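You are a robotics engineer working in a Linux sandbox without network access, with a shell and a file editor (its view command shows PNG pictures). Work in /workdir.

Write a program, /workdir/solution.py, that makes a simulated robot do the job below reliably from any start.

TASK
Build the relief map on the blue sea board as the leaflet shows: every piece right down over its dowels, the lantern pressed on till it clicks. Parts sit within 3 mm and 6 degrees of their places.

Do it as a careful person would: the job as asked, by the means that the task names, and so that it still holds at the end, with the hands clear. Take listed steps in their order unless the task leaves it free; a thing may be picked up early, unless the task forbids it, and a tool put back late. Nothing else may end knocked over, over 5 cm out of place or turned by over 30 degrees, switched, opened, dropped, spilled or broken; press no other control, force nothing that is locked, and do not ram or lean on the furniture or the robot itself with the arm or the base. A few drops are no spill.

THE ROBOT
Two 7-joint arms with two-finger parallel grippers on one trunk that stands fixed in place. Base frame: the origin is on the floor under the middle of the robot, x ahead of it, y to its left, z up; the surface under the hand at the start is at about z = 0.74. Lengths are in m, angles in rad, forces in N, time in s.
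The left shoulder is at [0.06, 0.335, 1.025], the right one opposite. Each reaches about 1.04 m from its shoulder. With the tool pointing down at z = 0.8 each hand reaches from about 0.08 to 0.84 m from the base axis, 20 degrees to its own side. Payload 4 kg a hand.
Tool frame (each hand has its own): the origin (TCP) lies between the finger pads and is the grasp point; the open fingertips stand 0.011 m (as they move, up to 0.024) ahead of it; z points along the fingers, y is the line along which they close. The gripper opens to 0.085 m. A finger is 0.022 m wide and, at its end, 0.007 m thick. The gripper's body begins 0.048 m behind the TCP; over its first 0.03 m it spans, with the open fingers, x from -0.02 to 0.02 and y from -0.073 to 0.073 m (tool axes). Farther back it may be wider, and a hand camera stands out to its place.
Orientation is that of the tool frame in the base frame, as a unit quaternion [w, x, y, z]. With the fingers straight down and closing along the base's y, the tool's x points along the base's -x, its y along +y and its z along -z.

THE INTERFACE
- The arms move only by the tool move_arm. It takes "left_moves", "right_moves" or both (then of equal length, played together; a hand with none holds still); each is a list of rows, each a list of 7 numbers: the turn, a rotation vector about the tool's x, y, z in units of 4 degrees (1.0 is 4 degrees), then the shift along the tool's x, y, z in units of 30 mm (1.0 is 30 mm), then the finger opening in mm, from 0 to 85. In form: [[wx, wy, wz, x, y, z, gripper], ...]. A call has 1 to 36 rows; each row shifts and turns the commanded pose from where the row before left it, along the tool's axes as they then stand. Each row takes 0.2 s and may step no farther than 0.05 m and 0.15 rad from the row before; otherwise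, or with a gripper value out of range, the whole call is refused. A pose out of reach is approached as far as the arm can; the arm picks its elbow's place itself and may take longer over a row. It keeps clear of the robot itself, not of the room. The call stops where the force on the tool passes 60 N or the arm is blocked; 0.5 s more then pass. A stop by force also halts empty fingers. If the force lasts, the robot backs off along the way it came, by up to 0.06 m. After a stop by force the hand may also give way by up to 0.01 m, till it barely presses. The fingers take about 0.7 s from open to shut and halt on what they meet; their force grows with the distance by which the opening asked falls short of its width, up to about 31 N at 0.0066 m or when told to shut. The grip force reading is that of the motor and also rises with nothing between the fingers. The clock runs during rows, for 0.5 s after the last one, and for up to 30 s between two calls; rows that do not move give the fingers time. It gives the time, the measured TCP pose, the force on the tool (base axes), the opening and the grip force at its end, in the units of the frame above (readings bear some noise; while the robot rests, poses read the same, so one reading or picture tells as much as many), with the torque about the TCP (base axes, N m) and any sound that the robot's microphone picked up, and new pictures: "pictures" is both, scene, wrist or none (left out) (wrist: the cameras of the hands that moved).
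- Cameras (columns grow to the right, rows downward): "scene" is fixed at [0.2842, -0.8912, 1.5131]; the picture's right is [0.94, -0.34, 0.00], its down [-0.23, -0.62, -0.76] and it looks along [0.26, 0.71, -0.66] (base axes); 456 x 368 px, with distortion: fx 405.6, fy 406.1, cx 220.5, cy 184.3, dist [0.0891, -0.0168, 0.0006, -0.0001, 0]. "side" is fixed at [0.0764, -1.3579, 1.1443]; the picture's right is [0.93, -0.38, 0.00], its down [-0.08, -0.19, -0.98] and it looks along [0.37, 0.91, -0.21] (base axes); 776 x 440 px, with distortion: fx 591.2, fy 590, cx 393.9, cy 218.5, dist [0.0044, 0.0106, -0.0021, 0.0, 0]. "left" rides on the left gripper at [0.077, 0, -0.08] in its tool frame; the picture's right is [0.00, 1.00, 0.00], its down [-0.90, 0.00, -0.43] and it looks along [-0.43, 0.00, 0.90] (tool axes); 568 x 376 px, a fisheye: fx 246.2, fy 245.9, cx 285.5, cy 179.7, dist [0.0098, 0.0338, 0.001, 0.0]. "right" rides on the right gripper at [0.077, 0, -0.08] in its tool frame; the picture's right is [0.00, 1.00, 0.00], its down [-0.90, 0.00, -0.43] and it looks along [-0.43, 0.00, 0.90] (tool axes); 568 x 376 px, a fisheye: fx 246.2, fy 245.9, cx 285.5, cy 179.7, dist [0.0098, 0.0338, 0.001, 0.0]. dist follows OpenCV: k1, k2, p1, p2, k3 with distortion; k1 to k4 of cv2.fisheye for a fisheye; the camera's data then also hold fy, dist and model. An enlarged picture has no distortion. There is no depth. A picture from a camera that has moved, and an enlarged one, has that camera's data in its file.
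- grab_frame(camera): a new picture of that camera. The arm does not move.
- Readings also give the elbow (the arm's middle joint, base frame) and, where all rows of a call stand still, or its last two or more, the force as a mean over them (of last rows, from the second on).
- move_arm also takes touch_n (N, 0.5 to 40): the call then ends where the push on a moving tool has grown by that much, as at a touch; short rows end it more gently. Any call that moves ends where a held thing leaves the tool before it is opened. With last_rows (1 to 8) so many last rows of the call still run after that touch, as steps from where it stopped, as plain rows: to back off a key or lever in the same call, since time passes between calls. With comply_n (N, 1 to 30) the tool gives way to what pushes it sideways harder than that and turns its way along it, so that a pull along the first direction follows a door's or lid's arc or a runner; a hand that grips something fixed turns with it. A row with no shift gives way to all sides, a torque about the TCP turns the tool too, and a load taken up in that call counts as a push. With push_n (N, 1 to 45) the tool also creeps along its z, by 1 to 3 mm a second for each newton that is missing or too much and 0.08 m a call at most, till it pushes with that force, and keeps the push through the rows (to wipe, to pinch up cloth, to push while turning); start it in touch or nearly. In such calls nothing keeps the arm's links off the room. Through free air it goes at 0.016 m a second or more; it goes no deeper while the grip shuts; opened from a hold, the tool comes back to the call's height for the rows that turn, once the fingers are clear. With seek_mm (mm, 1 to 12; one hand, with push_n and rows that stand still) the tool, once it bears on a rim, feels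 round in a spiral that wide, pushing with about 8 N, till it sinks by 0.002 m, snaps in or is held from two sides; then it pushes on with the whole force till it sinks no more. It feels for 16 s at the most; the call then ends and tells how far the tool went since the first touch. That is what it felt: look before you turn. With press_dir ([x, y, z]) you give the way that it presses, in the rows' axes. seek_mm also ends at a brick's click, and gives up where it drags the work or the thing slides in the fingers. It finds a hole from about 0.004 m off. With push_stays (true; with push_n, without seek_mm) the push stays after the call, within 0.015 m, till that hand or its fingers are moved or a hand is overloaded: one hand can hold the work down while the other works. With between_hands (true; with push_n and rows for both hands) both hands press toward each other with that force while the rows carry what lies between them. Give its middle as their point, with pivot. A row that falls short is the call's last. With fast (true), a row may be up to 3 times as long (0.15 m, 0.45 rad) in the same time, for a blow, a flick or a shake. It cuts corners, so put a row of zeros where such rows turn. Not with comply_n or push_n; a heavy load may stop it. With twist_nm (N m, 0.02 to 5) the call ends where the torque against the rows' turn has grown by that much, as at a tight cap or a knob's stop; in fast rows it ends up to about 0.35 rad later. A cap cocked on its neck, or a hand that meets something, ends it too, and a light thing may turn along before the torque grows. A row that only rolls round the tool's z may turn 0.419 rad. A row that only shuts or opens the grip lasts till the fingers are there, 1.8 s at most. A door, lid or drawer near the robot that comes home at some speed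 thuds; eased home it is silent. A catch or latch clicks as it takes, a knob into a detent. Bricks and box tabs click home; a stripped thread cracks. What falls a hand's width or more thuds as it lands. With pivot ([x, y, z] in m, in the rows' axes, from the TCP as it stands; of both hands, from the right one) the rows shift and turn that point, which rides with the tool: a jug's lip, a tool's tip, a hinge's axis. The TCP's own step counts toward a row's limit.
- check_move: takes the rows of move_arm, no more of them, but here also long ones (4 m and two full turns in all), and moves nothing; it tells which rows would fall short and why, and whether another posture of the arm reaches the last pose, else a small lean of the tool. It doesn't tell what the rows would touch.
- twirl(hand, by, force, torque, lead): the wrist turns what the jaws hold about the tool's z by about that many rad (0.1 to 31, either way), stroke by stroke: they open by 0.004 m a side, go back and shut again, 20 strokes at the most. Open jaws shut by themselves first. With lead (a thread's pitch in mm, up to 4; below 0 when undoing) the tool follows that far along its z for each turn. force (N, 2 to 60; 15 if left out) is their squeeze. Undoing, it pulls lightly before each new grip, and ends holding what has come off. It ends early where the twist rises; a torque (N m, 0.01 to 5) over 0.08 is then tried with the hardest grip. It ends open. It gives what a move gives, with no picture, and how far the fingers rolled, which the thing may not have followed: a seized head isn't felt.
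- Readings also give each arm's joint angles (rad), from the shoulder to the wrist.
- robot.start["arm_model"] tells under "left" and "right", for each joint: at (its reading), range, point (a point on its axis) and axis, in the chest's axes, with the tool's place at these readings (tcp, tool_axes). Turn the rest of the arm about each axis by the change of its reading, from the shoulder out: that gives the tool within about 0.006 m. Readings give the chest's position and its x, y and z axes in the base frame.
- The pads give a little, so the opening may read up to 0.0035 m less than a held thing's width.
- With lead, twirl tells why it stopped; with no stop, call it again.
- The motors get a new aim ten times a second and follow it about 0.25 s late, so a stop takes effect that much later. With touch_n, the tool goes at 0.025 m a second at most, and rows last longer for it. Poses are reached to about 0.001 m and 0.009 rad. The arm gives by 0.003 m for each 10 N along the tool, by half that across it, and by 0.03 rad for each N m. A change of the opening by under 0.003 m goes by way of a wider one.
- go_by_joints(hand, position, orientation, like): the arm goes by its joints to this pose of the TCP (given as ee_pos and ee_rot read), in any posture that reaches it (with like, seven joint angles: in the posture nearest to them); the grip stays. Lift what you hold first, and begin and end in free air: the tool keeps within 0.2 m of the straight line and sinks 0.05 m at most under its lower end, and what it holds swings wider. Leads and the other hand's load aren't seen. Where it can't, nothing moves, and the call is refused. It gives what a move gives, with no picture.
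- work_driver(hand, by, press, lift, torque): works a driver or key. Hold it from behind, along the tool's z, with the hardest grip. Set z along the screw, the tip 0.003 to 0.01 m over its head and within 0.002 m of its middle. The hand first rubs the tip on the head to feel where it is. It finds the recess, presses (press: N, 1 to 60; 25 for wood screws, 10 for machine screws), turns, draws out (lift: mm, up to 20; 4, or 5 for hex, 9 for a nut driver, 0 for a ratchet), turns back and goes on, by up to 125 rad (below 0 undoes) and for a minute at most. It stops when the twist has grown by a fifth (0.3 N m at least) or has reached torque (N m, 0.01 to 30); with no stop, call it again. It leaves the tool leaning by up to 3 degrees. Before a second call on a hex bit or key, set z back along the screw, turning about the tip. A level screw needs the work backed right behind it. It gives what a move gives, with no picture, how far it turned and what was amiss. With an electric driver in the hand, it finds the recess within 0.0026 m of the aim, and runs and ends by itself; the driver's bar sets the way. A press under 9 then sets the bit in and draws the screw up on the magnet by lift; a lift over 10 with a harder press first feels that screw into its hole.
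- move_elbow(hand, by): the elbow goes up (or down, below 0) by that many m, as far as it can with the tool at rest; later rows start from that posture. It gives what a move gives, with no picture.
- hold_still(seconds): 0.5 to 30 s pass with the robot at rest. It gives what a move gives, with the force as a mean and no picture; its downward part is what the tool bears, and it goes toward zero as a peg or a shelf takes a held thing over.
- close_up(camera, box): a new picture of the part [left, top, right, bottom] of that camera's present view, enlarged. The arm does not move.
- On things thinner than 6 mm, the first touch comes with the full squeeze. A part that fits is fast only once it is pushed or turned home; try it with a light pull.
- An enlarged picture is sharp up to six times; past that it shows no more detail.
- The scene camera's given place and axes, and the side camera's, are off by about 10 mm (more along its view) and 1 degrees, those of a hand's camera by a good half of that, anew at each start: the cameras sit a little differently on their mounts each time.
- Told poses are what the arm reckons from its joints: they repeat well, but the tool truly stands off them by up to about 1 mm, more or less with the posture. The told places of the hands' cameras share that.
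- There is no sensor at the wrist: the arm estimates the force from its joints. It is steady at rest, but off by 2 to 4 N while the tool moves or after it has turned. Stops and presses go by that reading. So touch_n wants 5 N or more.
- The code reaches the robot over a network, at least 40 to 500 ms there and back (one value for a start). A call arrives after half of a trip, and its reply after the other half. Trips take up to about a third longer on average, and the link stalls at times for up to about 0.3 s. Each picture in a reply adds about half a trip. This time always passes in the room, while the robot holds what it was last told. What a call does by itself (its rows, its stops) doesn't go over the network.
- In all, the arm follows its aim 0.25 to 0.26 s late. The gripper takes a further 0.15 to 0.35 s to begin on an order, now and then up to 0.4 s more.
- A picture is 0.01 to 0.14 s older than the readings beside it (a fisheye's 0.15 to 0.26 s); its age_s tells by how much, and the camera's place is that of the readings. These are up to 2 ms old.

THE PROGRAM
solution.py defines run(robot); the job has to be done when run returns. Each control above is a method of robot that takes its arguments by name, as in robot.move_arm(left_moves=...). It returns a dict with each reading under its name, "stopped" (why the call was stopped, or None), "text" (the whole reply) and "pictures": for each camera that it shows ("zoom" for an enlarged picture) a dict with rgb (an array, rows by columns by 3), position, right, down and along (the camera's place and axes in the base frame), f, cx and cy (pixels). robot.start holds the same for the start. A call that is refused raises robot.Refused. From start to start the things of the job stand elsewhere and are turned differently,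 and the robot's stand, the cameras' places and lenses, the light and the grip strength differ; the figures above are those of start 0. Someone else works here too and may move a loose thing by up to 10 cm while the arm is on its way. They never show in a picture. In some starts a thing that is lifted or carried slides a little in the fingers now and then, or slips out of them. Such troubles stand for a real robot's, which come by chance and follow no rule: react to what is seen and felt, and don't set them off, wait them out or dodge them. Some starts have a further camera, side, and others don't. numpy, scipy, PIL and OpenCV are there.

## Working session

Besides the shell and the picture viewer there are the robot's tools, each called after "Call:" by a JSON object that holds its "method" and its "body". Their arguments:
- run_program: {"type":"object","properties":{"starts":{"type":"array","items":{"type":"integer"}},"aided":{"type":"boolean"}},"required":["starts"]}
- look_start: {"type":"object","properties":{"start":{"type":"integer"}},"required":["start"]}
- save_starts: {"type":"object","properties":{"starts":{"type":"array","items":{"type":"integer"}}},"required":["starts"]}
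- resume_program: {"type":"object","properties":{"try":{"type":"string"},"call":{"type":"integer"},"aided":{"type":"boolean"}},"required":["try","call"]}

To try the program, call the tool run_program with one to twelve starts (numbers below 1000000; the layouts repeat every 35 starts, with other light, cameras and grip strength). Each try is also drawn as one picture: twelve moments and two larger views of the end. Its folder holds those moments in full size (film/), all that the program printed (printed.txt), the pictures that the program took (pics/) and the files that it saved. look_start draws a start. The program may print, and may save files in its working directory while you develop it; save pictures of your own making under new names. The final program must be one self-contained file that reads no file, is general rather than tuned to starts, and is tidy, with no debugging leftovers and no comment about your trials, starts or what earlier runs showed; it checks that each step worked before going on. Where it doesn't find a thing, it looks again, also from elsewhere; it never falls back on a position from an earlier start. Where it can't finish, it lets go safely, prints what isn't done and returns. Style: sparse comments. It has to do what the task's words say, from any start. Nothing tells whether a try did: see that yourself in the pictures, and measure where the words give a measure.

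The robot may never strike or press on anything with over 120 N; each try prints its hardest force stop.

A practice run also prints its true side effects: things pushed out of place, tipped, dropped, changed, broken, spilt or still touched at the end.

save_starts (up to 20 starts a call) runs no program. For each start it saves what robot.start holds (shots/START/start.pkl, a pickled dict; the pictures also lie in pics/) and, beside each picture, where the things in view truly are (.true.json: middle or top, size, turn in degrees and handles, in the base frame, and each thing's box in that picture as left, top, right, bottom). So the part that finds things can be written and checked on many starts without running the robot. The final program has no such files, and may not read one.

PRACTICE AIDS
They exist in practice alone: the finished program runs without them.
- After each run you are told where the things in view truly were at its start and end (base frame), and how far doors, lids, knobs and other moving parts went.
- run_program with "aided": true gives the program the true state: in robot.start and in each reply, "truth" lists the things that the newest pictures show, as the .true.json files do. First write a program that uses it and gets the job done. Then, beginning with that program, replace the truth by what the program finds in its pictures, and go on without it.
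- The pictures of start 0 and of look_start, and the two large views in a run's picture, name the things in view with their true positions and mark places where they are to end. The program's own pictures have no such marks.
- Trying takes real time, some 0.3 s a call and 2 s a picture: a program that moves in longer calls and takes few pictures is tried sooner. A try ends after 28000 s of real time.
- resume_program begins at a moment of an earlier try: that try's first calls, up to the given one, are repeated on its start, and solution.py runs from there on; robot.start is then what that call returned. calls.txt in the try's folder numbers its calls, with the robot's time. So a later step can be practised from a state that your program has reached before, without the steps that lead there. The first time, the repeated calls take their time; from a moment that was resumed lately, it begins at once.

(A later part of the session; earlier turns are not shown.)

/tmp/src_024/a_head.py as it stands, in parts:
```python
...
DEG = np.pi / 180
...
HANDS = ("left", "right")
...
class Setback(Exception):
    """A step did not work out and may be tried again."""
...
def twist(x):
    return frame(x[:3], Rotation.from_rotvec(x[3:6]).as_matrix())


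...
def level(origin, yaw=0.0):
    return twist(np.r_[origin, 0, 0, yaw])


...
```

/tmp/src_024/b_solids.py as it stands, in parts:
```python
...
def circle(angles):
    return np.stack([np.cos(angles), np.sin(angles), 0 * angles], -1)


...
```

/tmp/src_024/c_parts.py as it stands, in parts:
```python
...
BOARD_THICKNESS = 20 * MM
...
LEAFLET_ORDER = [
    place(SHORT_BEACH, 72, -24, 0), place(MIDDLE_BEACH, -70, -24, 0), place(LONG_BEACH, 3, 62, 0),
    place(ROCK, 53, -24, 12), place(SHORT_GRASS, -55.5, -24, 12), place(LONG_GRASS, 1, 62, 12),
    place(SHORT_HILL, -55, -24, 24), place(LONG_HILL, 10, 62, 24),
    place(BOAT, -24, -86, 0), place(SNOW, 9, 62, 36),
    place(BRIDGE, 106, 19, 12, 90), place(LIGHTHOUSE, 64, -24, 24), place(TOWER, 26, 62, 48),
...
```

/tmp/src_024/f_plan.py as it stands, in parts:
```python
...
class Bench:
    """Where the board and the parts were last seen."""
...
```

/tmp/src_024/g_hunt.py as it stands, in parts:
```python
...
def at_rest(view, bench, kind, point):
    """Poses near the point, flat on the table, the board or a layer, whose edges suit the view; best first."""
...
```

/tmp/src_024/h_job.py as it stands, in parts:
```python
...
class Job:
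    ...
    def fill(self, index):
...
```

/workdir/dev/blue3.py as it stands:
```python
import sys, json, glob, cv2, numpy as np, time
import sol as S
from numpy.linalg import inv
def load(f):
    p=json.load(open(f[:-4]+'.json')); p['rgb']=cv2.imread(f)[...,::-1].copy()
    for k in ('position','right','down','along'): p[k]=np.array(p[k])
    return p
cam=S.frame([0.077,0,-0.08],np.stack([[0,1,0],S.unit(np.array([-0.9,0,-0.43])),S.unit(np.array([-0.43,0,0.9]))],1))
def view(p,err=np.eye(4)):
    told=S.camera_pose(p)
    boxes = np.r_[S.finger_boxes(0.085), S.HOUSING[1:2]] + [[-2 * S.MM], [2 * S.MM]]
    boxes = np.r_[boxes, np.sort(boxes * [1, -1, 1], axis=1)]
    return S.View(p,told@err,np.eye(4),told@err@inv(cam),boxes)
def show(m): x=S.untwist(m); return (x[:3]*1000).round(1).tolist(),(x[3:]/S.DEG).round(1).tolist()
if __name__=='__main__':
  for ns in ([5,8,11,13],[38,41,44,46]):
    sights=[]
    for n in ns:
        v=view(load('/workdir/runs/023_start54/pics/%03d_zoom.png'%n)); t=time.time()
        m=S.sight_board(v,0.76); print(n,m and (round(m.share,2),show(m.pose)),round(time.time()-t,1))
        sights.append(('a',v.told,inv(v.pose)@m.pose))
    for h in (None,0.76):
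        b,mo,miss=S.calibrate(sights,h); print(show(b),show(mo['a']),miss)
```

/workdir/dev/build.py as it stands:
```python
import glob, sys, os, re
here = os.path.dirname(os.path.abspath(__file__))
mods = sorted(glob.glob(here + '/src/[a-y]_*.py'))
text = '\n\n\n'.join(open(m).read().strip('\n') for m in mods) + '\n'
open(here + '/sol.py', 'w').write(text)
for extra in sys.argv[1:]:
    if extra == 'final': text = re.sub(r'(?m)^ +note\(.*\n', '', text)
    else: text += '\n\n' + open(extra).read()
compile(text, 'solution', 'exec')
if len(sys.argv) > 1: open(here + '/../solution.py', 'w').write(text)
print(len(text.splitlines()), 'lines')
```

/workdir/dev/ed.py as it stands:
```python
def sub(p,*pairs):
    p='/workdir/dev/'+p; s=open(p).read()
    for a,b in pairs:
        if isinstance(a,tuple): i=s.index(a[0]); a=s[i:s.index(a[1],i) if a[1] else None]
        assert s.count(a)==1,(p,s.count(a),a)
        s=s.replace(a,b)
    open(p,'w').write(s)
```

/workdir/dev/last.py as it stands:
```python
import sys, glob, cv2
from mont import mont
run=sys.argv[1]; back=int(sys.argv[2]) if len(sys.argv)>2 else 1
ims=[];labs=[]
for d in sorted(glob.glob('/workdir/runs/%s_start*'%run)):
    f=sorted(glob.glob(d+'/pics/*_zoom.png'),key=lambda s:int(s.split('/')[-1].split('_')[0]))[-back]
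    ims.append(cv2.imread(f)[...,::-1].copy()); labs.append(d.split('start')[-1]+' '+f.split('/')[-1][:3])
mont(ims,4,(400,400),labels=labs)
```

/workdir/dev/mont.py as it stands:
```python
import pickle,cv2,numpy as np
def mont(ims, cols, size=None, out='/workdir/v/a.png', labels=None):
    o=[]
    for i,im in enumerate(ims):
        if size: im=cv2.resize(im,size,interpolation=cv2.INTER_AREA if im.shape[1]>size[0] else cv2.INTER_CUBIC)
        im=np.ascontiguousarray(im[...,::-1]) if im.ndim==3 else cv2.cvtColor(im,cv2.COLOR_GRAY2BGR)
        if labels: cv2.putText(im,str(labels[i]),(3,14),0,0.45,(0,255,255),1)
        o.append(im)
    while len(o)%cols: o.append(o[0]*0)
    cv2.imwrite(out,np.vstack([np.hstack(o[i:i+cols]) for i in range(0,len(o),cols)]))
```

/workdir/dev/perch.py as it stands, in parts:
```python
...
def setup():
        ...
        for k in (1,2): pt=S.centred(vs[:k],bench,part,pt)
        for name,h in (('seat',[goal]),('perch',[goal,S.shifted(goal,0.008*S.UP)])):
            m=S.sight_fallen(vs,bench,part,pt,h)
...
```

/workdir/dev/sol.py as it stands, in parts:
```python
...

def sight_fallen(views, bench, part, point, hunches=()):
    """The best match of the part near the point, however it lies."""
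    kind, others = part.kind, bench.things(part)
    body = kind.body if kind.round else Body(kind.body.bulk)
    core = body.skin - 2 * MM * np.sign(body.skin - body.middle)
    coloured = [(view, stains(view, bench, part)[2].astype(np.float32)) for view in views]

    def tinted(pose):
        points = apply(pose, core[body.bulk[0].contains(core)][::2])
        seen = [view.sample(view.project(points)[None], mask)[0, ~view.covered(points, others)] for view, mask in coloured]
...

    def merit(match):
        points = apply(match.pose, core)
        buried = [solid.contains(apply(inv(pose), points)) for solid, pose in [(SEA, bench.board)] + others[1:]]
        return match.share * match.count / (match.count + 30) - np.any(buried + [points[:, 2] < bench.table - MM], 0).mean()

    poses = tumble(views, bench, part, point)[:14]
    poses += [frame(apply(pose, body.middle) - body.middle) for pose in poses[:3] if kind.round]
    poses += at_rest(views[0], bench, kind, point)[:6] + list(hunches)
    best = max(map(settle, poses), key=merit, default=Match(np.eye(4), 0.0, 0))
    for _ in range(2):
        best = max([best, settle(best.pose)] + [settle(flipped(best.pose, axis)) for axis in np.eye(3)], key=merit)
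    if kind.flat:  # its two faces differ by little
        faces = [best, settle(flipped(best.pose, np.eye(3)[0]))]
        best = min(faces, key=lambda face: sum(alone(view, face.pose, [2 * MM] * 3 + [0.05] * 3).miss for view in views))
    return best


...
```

View /workdir/v/a.png

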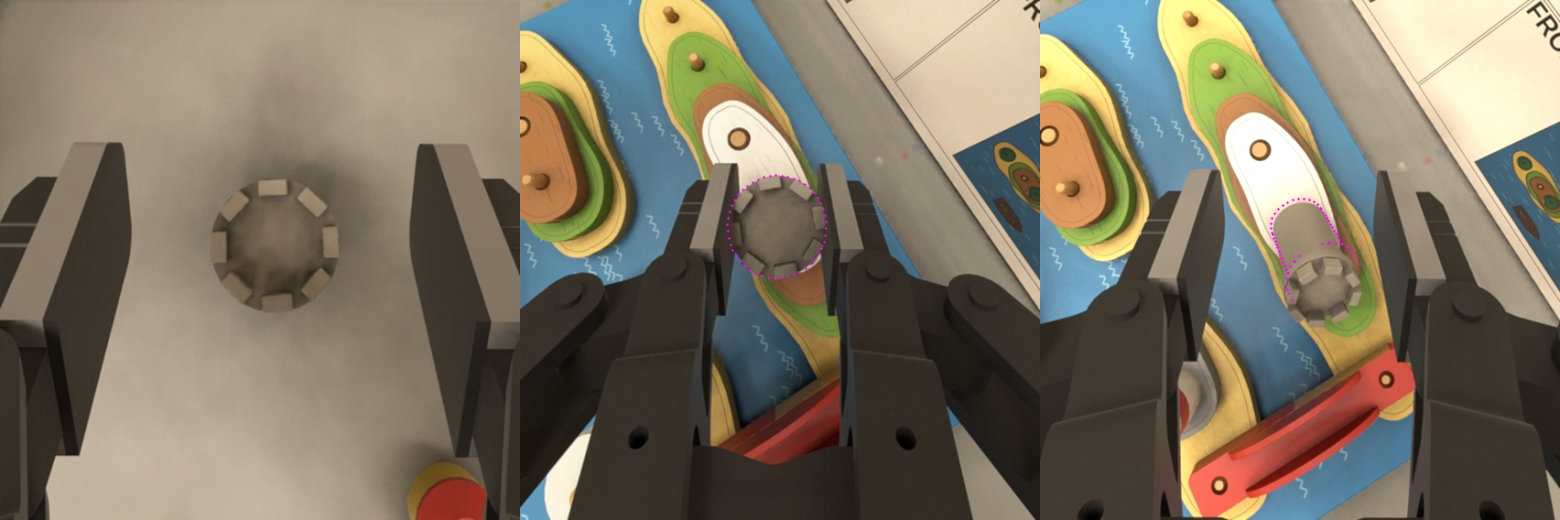

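```bash
cd /workdir/dev; export OMP_NUM_THREADS=1 OPENBLAS_NUM_THREADS=1; PYTHONPATH=. python - <<'E'
from ed import sub
sub('src/g_find.py',
('''def sight_fallen(''','''def leaning(kind, seat):
    """Poses of a turned part that stands on the edge of its foot, caught on the peg of its seat."""
    return [seat @ twist(np.r_[0, 0, kind.body.bulk[0].r[0] * np.sin(tilt), tilt * way])
            for tilt in (20 * DEG, 36 * DEG) for way in circle(np.arange(8) * np.pi / 4)]


def sight_fallen('''),
('''def sight_fallen(views, bench, part, point, hunches=()):
    """The best match of the part near the point, however it lies."""''','''def sight_fallen(views, bench, part, point, seats=()):
    """The best match of the part near the point or at one of its seats, however it lies."""'''),
('''    poses += at_rest(views[0], bench, kind, point)[:6] + list(hunches)
''','''    poses += at_rest(views[0], bench, kind, point)[:6] + list(seats)
    poses += [pose for seat in seats if kind.round for pose in leaning(kind, seat)]
'''))
E
python build.py; sed -i "s/for name,h in (('seat',\[goal\]),('perch',\[goal,S.shifted(goal,0.008\*S.UP)\])):/for name,h in (('seat',[goal]),):/" perch.py; time python perch.py
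```

```text
2169 lines
0.8182380227634832 [([1.8, 1.7, 8.4], [0.1, 0.1, -0.1]), ([1.3, 1.0, 4.0], [-0.2, 0.1, -0.4])]
280 seat [  7.   3. -52.] 0.48 198 [15.7, -25.2, 13.2] 91
341 seat [ -5. -13. -16.] 0.49 175 [-9.4, -0.1, 19.7] 89
350 seat [ -3. -11. -16.] 0.51 178 [-7.2, -10.3, 18.3] 84
354 seat [ -5. -40. -51.] 0.57 95 [3.9, -1.3, 3.4] 7
400 seat [ -8.  -8. -16.] 0.49 93 [2.5, -0.4, 1.3] 4
450 seat [ -4. -13. -11.] 0.58 97 [2.0, 0.1, 2.0] 5Traceback (most recent call last):
  File "<stdin>", line 2, in <module>
  File "/workdir/dev/ed.py", line 5, in sub
    assert s.count(a)==1,(p,s.count(a),a)
           ^^^^^^^^^^^^^
AssertionError: ('/workdir/dev/src/g_find.py', 0, 'def sight_fallen(')

real	0m24.527s
user	0m24.181s
sys	0m0.331s
```

```bash
cd /workdir/dev; export OMP_NUM_THREADS=1 OPENBLAS_NUM_THREADS=1; F=$(grep -l "def sight_fallen(" src/[a-y]_*.py); echo $F; PYTHONPATH=. python - $F <<'E'
from ed import sub
import sys
sub(sys.argv[1],
('''def sight_fallen(views, bench, part, point, hunches=()):
    """The best match of the part near the point, however it lies."""''','''def leaning(kind, seat):
    """Poses of a turned part that stands on the edge of its foot, caught on the peg of its seat."""
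    return [seat @ twist(np.r_[0, 0, kind.body.bulk[0].r[0] * np.sin(tilt), tilt * way])
            for tilt in (20 * DEG, 36 * DEG) for way in circle(np.arange(8) * np.pi / 4)]


def sight_fallen(views, bench, part, point, seats=()):
    """The best match of the part near the point or at one of its seats, however it lies."""'''),
('''    poses += at_rest(views[0], bench, kind, point)[:6] + list(hunches)
''','''    poses += at_rest(views[0], bench, kind, point)[:6] + list(seats)
    poses += [pose for seat in seats if kind.round for pose in leaning(kind, seat)]
'''))
E
python build.py; time python perch.py
```

```text
src/g_hunt.py
2176 lines
0.8182380227634832 [([1.8, 1.7, 8.4], [0.1, 0.1, -0.1]), ([1.3, 1.0, 4.0], [-0.2, 0.1, -0.4])]
280 seat [  7.   3. -52.] 0.65 111 [0.0, -0.7, 5.1] 40
341 seat [ -5. -13. -16.] 0.76 125 [-0.2, -0.6, 7.3] 35
350 seat [ -3. -11. -16.] 0.9 125 [-0.4, -0.1, 7.0] 36
354 seat [ -5. -40. -51.] 0.64 130 [0.0, -0.9, 7.6] 33
400 seat [ -8.  -8. -16.] 0.69 120 [-0.3, -0.5, 7.4] 37
450 seat [ -4. -13. -11.] 0.68 111 [-0.5, -0.4, 7.3] 37
real	0m27.847s
user	0m27.600s
sys	0m0.264s
```

```bash
cd /workdir/dev; ls x*.py; cat x1.py; for f in x_res*.py x_resume*.py; do [ -f $f ] && { echo "== $f"; cat $f; }; done; sed -n '/^class Job/,/def park/p' sol.py | head -30; sed -n '/    def free(/,/    def step/p' sol.py
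```

```text
x1.py
x2.py
x3.py
x_log.py
_run, _Job = run, Job.__init__
def _init(self, robot):
    _Job(self, robot); LOG['job'] = self
Job.__init__ = _init
_print = print
def print(*a):
    if not str(a[0]).startswith('Trying'): _print(*a)
def run(robot):
    count_calls(robot)
    try: _run(robot)
    except TimeoutError: _print('cut by the practice time cap')
    finally: dump()
class Job:
    def __init__(self, robot):
        self.robot = robot
        self.arms = [Arm(robot, name) for name in HANDS]
        self.bench = None
        self.done = {}  # the part in each place of the leaflet's list
        self.failures = 0  # at the present place
        self.rng = np.random.default_rng(0)

    # -- moving about

    def park(self, arm):
    def free(self, part):
        """Does something for a part that cannot be taken the usual way."""
        bench = self.bench
        drag = next(drags(bench, self.arms, part), None) if part.kind.flat and not part.fallen else None
        if drag and self.failures % 4 < 3:
            return self.drag(part, *drag)
        for _, pick, _ in self.shuffled(rescues(bench, self.arms, part))[:1]:
            note("rescue")
            part.fallen = True
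            self.take(part, pick)
            return self.lay_down(pick.arm)
        for _, arm, tool, shift, on_top in self.shuffled(shoves(bench, self.arms, part))[:1]:
            (self.drag if on_top else self.shove)(part, arm, tool, shift)
            return self.check_board()
        outline = cKDTree(apply(part.pose, part.kind.body.skin))
        others = [(outline.query(apply(p.pose, p.kind.body.skin))[0].min(), p) for p in bench.parts
                  if not (p is part or p.placed or p.lost or p.fallen)]
        for distance, other in sorted(others, key=lambda entry: entry[0]):
            plan = self.best_plan([other], None, 0.03) if distance < 0.12 else None
            if plan:
                self.take(other, plan[1])
                return self.put_down(plan[1].arm, plan[2])
        part.lost = True
        raise Setback(f"there is no way to take the {part.kind.name}")

    def step(self, index):
```

```bash
cd /workdir/dev; cat x2.py; echo ======; cat x3.py; echo =====; cat x_log.py; sed -n '/^class Arm/,/    def play/p' sol.py | head -60
```

```text
def things(x):
    if isinstance(x, dict): return [x] if 'centre' in x else things(list(x.values()))
    return [t for y in x for t in things(y)] if isinstance(x, (list, tuple)) else []
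def run(robot):
    count_calls(robot)
    job = LOG['job'] = Job(robot)
    rng = np.random.default_rng(int(abs(robot.start['left_ee_pos'][0]) * 1e4))
    LOG['drops'] = []
    try:
        job.find_board(); job.survey(); bench = job.bench
        k = int(rng.integers(0, 12))
        for kind, spot in LEAFLET_ORDER[:k]:
            note('==', kind.name)
            for attempt in range(4):
                try:
                    if job.step(kind, spot): break
                except Setback as trouble:
                    note('SETBACK', trouble)
                    if any(a.load for a in job.arms): return
        rest = list(range(k, 18)); rng.shuffle(rest); done = 0
        for i in rest:
            if done >= 6: break
            part, (kind, spot) = bench.parts[i], LEAFLET_ORDER[i]
            if part.lost or part.placed: continue
            try:
                goal = bench.board @ spot; h = pegs(kind, spot)[:, 2].max() + 5 * MM
                found = plans(bench, job.arms, part, goal, max(h, .03))
                if not found or found[0][2].pose is not goal: continue
                _, pick, put = found[0]; arm = pick.arm
                job.take(part, pick)
                stations = route(arm, arm.pose, shifted(facing_like(kind, put.pose, put.tool @ arm.held), h * UP) @ inv(arm.held), bench, arm.width, part, arm.held)
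                poses = []
                for s in stations: poses += arm.between(poses[-1] if poses else arm.pose, s, .03) + [s]
                n = int(rng.uniform(.25, .95) * len(poses)); poses = poses[:n + 2]
                steps = [untwist(inv(a) @ b) for a, b in zip([arm.pose] + poses, poses)]
                rows = [[float(v) for v in (*s[3:] / (4 * DEG), *s[:3] / (30 * MM), 0 if j < n else min(85, arm.width / MM + 12))] for j, s in enumerate(steps)]
                for f in range(0, len(rows), 36): arm.reply = robot.move_arm(**{arm.name + '_moves': rows[f:f + 36]})
                at = (arm.pose @ arm.held)[:3, 3]; arm.load = None; part.lost = True; done += 1
                arm.grip(WIDE_OPEN); arm.go(drawn_in(arm, shifted(arm.pose, .06 * UP)))
                LOG['tag'] = ('drop', i)
                job.look_at(np.r_[at[:2], bench.table], .3, size=.17)
                truth = [t for t in things(robot.grab_frame(camera='scene')['truth']) + things(robot.grab_frame(camera=arm.name)['truth']) if kind.name in t['name']]
                t = min(truth, key=lambda t: norm(np.array(t['centre'][:2]) - at[:2]))
                LOG['drops'].append(dict(i=i, at=at, truth=t))
                print(kind.name, 'h %.0f' % ((at[2] - bench.table) / MM), 'ran %.0f' % (norm(t['centre'][:2] - at[:2]) / MM), 'foot %.0f' % ((t['foot_top_z'][0] - .74) / MM), 'tilt', t['tilt'])
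                views = []
                for slant in (15, 35, 35):
                    views.append(job.look_at(np.array(t['centre']) + rng.normal(0, .006, 3), .22, size=kind.body.radius + .035, slant=slant * DEG, unlike=views)[1])
            except (Setback, ValueError) as trouble:
                note('SETBACK', trouble)
                if any(a.load for a in job.arms): return
            LOG['tag'] = None
    finally:
        dump()
======
CH = dict(rng=None, n=0)
_go = Arm.go
def go(self, *stations, **o):
    if CH['rng'] is None: CH['rng'] = np.random.default_rng(int(abs(self.robot.start['left_ee_pos'][0]) * 1e4) + SEED)
    rng = CH['rng']
    if self.load and not o and len(stations) > 1 and not self.load.fallen and CH['n'] < MAXDROPS and id(self.load) not in CH and rng.random() < PDROP.get(self.load.kind.name, PDROP['']):
        poses = []
        for s in stations: poses += self.between(poses[-1] if poses else self.pose, s, .03) + [s]
        n = int(rng.uniform(.35, .92) * len(poses)); poses = poses[:n + 2]; CH['n'] += 1; CH[id(self.load)] = 1
        steps = [untwist(inv(a) @ b) for a, b in zip([self.pose] + poses, poses)]
        rows = [[float(v) for v in (*s[3:] / (4 * DEG), *s[:3] / (30 * MM), 0 if j < n else min(85, self.width / MM + 12))] for j, s in enumerate(steps)]
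        for f in range(0, len(rows), 36): self.reply = self.robot.move_arm(**{self.name + '_moves': rows[f:f + 36]})
        note('chaos'); _go(self, shifted(self.pose, .02 * UP)); self.grip(0)
        return 'dropped'
    return _go(self, *stations, **o)
Arm.go = go
SEED, MAXDROPS, PDROP = 1, 5, {'': .15, 'tree': .2, 'lantern': .6, 'boat': .3, 'bridge': .3, 'tower': .4, 'lighthouse': .4}
=====
import pickle, time
np.set_printoptions(precision=2, suppress=True, linewidth=200)
LOG = dict(views=[], calls=[])
T0 = time.time()
_look, _play = Arm.look, Arm.play
def look(self, points=None):
    if time.time() - T0 > 3600: raise TimeoutError
    v = _look(self, points)
    pic = dict(v.lens); pic['rgb'] = cv2.imencode('.png', pic['rgb'])[1]
    j = LOG.get('job'); b = j and j.bench
    state = b and dict(board=b.board, leaflets=b.leaflets, parts=[(p.kind.name, p.pose, p.lost, p.placed) for p in b.parts])
    LOG['views'].append(dict(pic=pic, arm=self.name, width=self.width, tool=self.pose, mount=self.mount, camera=self.camera, state=state, held=self.held if self.load else None, load=self.load and self.load.kind.name, n=LOG.get('n'), tag=LOG.get('tag'), ncall=len(LOG['calls']), t=self.reply['t']))
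    return v
def play(self, poses, **o):
    r = _play(self, poses, **o)
    LOG['calls'].append(dict(arm=self.name, n=len(poses), goal=poses[-1], pose=self.pose, o=o, r=r, text=self.reply['text'], tag=LOG.get('tag'), opening=self.opening, real=time.time() - T0, t=self.reply['t']))
    return r
Arm.look, Arm.play = look, play
def note(*a):
    line = ' '.join(map(str, ('[%d]' % LOG.get('n', 0),) + a))
    open('notes.txt', 'a').write(line + '\n')
    if a[0] in ('SETBACK', 'END') and a[1] != 'DROP' or a[0] == 'trouble' and 'slipped' not in line:
        LOG['said'] = LOG.get('said', 0) + 1
        if LOG['said'] < 5: print(line[:70])
def show(P):
    x = untwist(P); return '(%.1f %.1f %.1f | %.1f %.1f %.1f)' % (*x[:3] / MM, *x[3:] / DEG)
def count_calls(robot):
    for name in ('move_arm', 'close_up', 'grab_frame', 'go_by_joints', 'hold_still'):
        def wrapped(*a, _f=getattr(robot, name), **k):
            LOG['n'] = LOG.get('n', 0) + 1
            return _f(*a, **k)
        try: setattr(robot, name, wrapped)
        except Exception: pass
def dump():
    j = LOG.pop('job', None)
    if j and j.bench: LOG['end'] = dict(board=j.bench.board, leaflets=j.bench.leaflets, mounts={a.name: a.mount for a in j.arms}, parts=[(p.kind.name, p.pose, p.lost, p.placed) for p in j.bench.parts])
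    pickle.dump(LOG, open('log.pkl', 'wb'))
    print('real %.0f s, cpu %.0f s, %d calls, %d views' % (time.time() - T0, time.process_time(), len(LOG['calls']), len(LOG['views'])))
class Arm:
    def __init__(self, robot, name):
        self.robot, self.name, self.side = robot, name, SIDE[name]
        self.reply = start = robot.start
        joints = np.array(start["arm_model"][name]["point"])
        self.shoulder = np.array(start["chest position"]) + joints[1] @ np.array(start["chest axes"])
        self.rest = frame((0.4, 0.61 * self.side, 1.02), hand_axes(2.0 * self.side, 0))
        self.opening = WIDE_OPEN
        self.lens = start["pictures"][name]
        self.camera = inv(self.pose) @ camera_pose(self.lens)
        self.mount = np.eye(4)
        self.load = self.held = self.gripped = None  # the part in the hand, its pose in the tool frame, its width

    def reading(self, key):
        return np.array(self.reply[f"{self.name}_{key}"])

    @property
    def pose(self):
        return frame(self.reading("ee_pos"), Rotation.from_quat(np.roll(self.reading("ee_rot"), -1)).as_matrix())

    @property
    def width(self):
        return float(self.reading("grip_width"))

    @property
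    def heard_click(self):
        sounds = self.reply["text"].partition("heard:")[2].partition("\n")[0]
        return "snap" in sounds or "click" in sounds

    @property
    def felt_slip(self):
        return "left the tool" in str(self.reply["stopped"])

    def wind(self, pose):
        """How far the hand is turned from the way that the arm points, and that way."""
        way = np.arctan2(*(wrist_of(pose) - self.shoulder)[1::-1])
        yaw = np.arctan2(-pose[0, 1], pose[1, 1])
        return (self.side * (yaw - way) + 0.35) % (2 * np.pi) - 0.35, way

    def slack(self, pose):
        """Roughly how far the pose lies within the arm's reach; below zero it doesn't."""
        wrist = wrist_of(pose)
        span = norm(wrist - self.shoulder)
        if not 0.3 < span < 0.724:
            return min(span - 0.3, 0.724 - span)
        out = (wrist - self.shoulder) / span
        ahead = (UPPER_ARM ** 2 - FOREARM ** 2 + span ** 2) / (2 * span)
        forearm = (span - ahead) * out - np.sqrt(UPPER_ARM ** 2 - ahead ** 2) * unit(UP - out[2] * out)
        across = unit(np.cross(UP, out))
        along, aside, under = np.array([unit(forearm), across, np.cross(across, unit(forearm))]) @ pose[:3, 2]
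        wind = self.wind(pose)[0]
        return min(span - 0.3, 0.724 - span, wrist[0] - 0.24, 0.2 * (under + 0.3 * abs(aside) - 0.3), 0.2 * (along + 0.39),
                   0.15 * (wind - 0.1), 0.15 * (5.6 - wind))

    def between(self, first, last, step=0.04):
        """Poses up to the last one, a row apart. The wrist keeps to a straight line and within its turning range."""
        yaws = [way + self.side * wind for wind, way in (self.wind(first), self.wind(last))]
        tilts = [level((0, 0, 0), -yaw)[:3, :3] @ pose[:3, :3] for yaw, pose in zip(yaws, (first, last))]
        tip = Rotation.from_matrix(tilts[1] @ tilts[0].T).as_rotvec()
        turn = abs(yaws[1] - yaws[0]) + norm(tip)
```

```bash
cd /workdir/dev; export OMP_NUM_THREADS=1 OPENBLAS_NUM_THREADS=1; python - <<'E'
from perch import *
bench,mo,miss=setup()
open('x4.py','w').write('''
B0, MO = np.array(%r), {"left": np.array(%r), "right": np.array(%r)}
def _find(self):
    self.bench = b = Bench(B0)
    b.leaflets = [B0 @ level((0, 0.14, -BOARD_THICKNESS))]
    for a in self.arms: a.mount = MO[a.name]
    for i, (kind, spot) in enumerate(LEAFLET_ORDER[:12]):
        p = b.parts[i]; p.pose, p.placed, p.lost = B0 @ spot, True, False; self.done[i] = p
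    p = b.parts[12]; p.pose, p.fallen = B0 @ LEAFLET_ORDER[12][1], True
    for p, xy in zip(b.parts[13:17], ((0.586, -0.253), (0.822, -0.242), (0.362, -0.25), (0.663, -0.082))):
        p.pose, p.lost = level((*xy, 0.74)), False
    self.fill(12)
    raise Setback("end of the test")
Job.find_board = _find
''' % (bench.board.tolist(), mo['L'].tolist(), mo['R'].tolist()))
E
python build.py x_log.py x1.py x4.py
```

```text
2246 lines
```

Call:
{"method": "resume_program", "body": {"try": "025_start105022", "call": 232}}

```text
start 105022: the program crashed; ended at 653 s after 0 calls; force stops 0; side effects: none; picture: runs/026_start105022/film.png
truly, at the start (base frame, m): long beach layer middle [0.678, 0.331, 0.746], turned 176.0 degrees; middle beach layer middle [0.431, 0.505, 0.746], turned 21.0 degrees; short beach layer middle [0.601, -0.142, 0.746], turned 92.0 degrees; long grass layer middle [0.727, 0.42, 0.746], turned 0.0 degrees; short grass layer middle [0.494, 0.195, 0.746], turned -158.0 degrees; rock layer middle [0.728, -0.102, 0.746], turned -75.0 degrees; long hill layer middle [0.683, 0.561, 0.746], turned 67.0 degrees; short hill layer middle [0.673, -0.375, 0.746], turned 84.0 degrees; snow layer middle [0.392, 0.28, 0.746], turned -127.0 degrees; model tree middle [0.586, -0.253, 0.762], turned -104.0 degrees; model tree middle [0.822, -0.242, 0.762], turned -112.0 degrees; model tree middle [0.362, -0.25, 0.762], turned 49.0 degrees; model tree middle [0.663, -0.082, 0.762], turned -8.0 degrees; castle tower middle [0.944, -0.17, 0.761], turned -117.0 degrees; model lighthouse middle [0.731, -0.458, 0.768], turned -59.0 degrees; model bridge middle [0.742, -0.221, 0.751], turned -85.0 degrees
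truly, at the end (base frame, m): long beach layer middle [0.729, 0.118, 0.766], turned -90.0 degrees; middle beach layer middle [0.644, 0.19, 0.766], turned -90.0 degrees; short beach layer middle [0.643, 0.048, 0.766], turned -90.0 degrees; long grass layer middle [0.729, 0.119, 0.778], turned -90.0 degrees; short grass layer middle [0.642, 0.175, 0.778], turned -90.0 degrees; rock layer middle [0.643, 0.067, 0.778], turned -90.0 degrees; long hill layer middle [0.729, 0.109, 0.79], turned -90.0 degrees; short hill layer middle [0.643, 0.174, 0.79], turned -90.0 degrees; snow layer middle [0.73, 0.11, 0.802], turned -90.0 degrees; model tree middle [0.586, -0.253, 0.762], turned -104.0 degrees; model tree middle [0.822, -0.242, 0.762], turned -112.0 degrees; model tree middle [0.362, -0.25, 0.762], turned 49.0 degrees; model tree middle [0.663, -0.082, 0.762], turned -8.0 degrees; castle tower middle [0.727, 0.081, 0.832], turned -34.0 degrees; model lighthouse middle [0.643, 0.056, 0.812], turned -2.0 degrees; model bridge middle [0.686, 0.014, 0.783], turned -180.0 degrees
real 819 s, cpu 1 s, 0 calls, 0 views
Traceback (most recent call last):
  File "solution.py", line 2228, in run
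    try: _run(robot)
         ~~~~^^^^^^^
  File "solution.py", line 2168, in run
    job = Job(robot)
  File "solution.py", line 2221, in _init
    _Job(self, robot); LOG['job'] = self
    ~~~~^^^^^^^^^^^^^
  File "solution.py", line 1630, in __init__
    self.arms = [Arm(robot, name) for name in HANDS]
                 ~~~^^^^^^^^^^^^^
  File "solution.py", line 588, in __init__
    self.lens = start["pictures"][name]
                ~~~~~~~~~~~~~~~~~^^^^^^
KeyError: 'left'
```

```bash
cd /workdir/dev; python - <<'E'
import pickle,glob,numpy as np
f=sorted(glob.glob('/workdir/shots/*/start.pkl'))[0]; st=pickle.load(open(f,'rb'))
sh={n:(np.array(st["chest position"])+np.array(st["arm_model"][n]["point"])[1]@np.array(st["chest axes"])-np.array(st["chest position"])).tolist() for n in ('left','right')}
open('x4.py','a').write('''
_run2 = run
def run(robot):
    pics = {}
    for n in HANDS: pics.update(robot.grab_frame(camera=n)["pictures"])
    st = dict(robot.start); st["pictures"] = pics
    st.setdefault("arm_model", {n: {"point": [[0, 0, 0], p]} for n, p in %r.items()})
    robot.start = st
    _run2(robot)
''' % sh)
E
python build.py x_log.py x1.py x4.py
```

```text
2255 lines
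```

Call:
{"method": "resume_program", "body": {"try": "025_start105022", "call": 232}}

```text
start 105022: the program ran to its end; ended at 776 s after 39 calls; force stops 0; side effects: none; picture: runs/027_start105022/film.png
truly, at the start (base frame, m): long beach layer middle [0.678, 0.331, 0.746], turned 176.0 degrees; middle beach layer middle [0.431, 0.505, 0.746], turned 21.0 degrees; short beach layer middle [0.601, -0.142, 0.746], turned 92.0 degrees; long grass layer middle [0.727, 0.42, 0.746], turned 0.0 degrees; short grass layer middle [0.494, 0.195, 0.746], turned -158.0 degrees; rock layer middle [0.728, -0.102, 0.746], turned -75.0 degrees; long hill layer middle [0.683, 0.561, 0.746], turned 67.0 degrees; short hill layer middle [0.673, -0.375, 0.746], turned 84.0 degrees; snow layer middle [0.392, 0.28, 0.746], turned -127.0 degrees; model tree middle [0.586, -0.253, 0.762], turned -104.0 degrees; model tree middle [0.822, -0.242, 0.762], turned -112.0 degrees; model tree middle [0.362, -0.25, 0.762], turned 49.0 degrees; model tree middle [0.663, -0.082, 0.762], turned -8.0 degrees; castle tower middle [0.944, -0.17, 0.761], turned -117.0 degrees; model lighthouse middle [0.731, -0.458, 0.768], turned -59.0 degrees; model bridge middle [0.742, -0.221, 0.751], turned -85.0 degrees
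truly, at the end (base frame, m): long beach layer middle [0.729, 0.118, 0.766], turned -90.0 degrees; middle beach layer middle [0.644, 0.19, 0.766], turned -90.0 degrees; short beach layer middle [0.643, 0.048, 0.766], turned -90.0 degrees; long grass layer middle [0.729, 0.119, 0.778], turned -90.0 degrees; short grass layer middle [0.642, 0.175, 0.778], turned -90.0 degrees; rock layer middle [0.643, 0.067, 0.778], turned -90.0 degrees; long hill layer middle [0.729, 0.109, 0.79], turned -90.0 degrees; short hill layer middle [0.643, 0.174, 0.79], turned -90.0 degrees; snow layer middle [0.73, 0.11, 0.802], turned -90.0 degrees; model tree middle [0.586, -0.253, 0.762], turned -104.0 degrees; model tree middle [0.822, -0.242, 0.762], turned -112.0 degrees; model tree middle [0.362, -0.25, 0.762], turned 49.0 degrees; model tree middle [0.663, -0.082, 0.762], turned -8.0 degrees; castle tower middle [0.729, 0.094, 0.829], turned -99.0 degrees; model lighthouse middle [0.643, 0.056, 0.812], turned -2.0 degrees; model bridge middle [0.686, 0.014, 0.783], turned -180.0 degrees
Stopping: end of the test.
Not done: tree, tree, tree, tree, lantern
real 199 s, cpu 29 s, 23 calls, 12 views
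```

```bash
cd /workdir/dev; cut -c1-170 ../runs/027_start105022/notes.txt; python build.py final; python lint.py | grep -v shadow; grep -n -E "note\(|LOG|_find|B0" ../solution.py; diff /tmp/final_024.py ../solution.py; python last.py 025
```

```text
[6] examine tower [0.73 0.09 0.78] 0.65 110 [0.73 0.08 0.83] tilt 43
[6] rescue
[8] take right lean -14 roll -15 moved (-0.0 -0.3 -0.0 | -0.2 -0.1 0.0)
[10] width 26.2 of 27.0 (0.7 0.2 -0.6 | 0.2 -0.1 -0.2) [0.4 0.6 1.5] True
[12]   hold 0.83 42 (-1.0 -0.8 0.9 | 5.1 -10.5 -0.1)
[12]   hoisted, board 0.97 74 (0.2 -1.2 -0.2 | 0.0 0.0 -0.0)
[12] lay down [ 0.39 -0.01  0.74] lean 15 roll -1 tilt 0
[15]   hold 0.90 41 (0.1 -0.1 0.0 | 0.0 -0.0 -0.0)
[16] put down [ 0.39 -0.01  0.78] (-0.0 -0.1 0.2 | -0.1 0.0 -0.3)
[24] examine tower [ 0.4  -0.01  0.76] 0.93 89 [ 0.39 -0.01  0.76] tilt 4
[24] plan 0.2 direct
[28] take left lean 10 roll -0 moved (0.9 -0.2 0.1 | 0.0 0.0 0.0)
[30] width 26.2 of 27.0 (-0.1 -0.9 0.1 | 0.2 0.4 0.2) [0.  0.6 0.4] True
[32]   hold 0.95 44 (-1.4 0.9 0.1 | 2.3 1.3 -0.0)
[32]   board 1.00 56 (0.1 0.3 0.0 | -0.0 -0.0 -0.0)
[32]   under snow 0.95 40 [-0.31 -0.38 -1.99]
[33]   off (-0.9 0.7 15.6 | 2.0 1.3 -0.0) down  (-0.4 -0.5 0.6 | 0.3 0.4 0.1) [ 1.6 -2.5  1.9]
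[36]   set tower 0.77 56 (-0.0 -0.3 1.1 | 0.2 0.2 0.0) board 0.94 94 (0.2 0.6 0.2 | 0.0 0.1 -0.0)
2149 lines
once: ['run']
long: []
1535,1536c1535,1542
< def sight_fallen(views, bench, part, point, hunches=()):
<     """The best match of the part near the point, however it lies."""
---
> def leaning(kind, seat):
>     """Poses of a turned part that stands on the edge of its foot, caught on the peg of its seat."""
>     return [seat @ twist(np.r_[0, 0, kind.body.bulk[0].r[0] * np.sin(tilt), tilt * way])
>             for tilt in (20 * DEG, 36 * DEG) for way in circle(np.arange(8) * np.pi / 4)]
> 
> 
> def sight_fallen(views, bench, part, point, seats=()):
>     """The best match of the part near the point or at one of its seats, however it lies."""
1566c1572,1573
<     poses += at_rest(views[0], bench, kind, point)[:6] + list(hunches)
---
>     poses += at_rest(views[0], bench, kind, point)[:6] + list(seats)
>     poses += [pose for seat in seats if kind.round for pose in leaning(kind, seat)]
```

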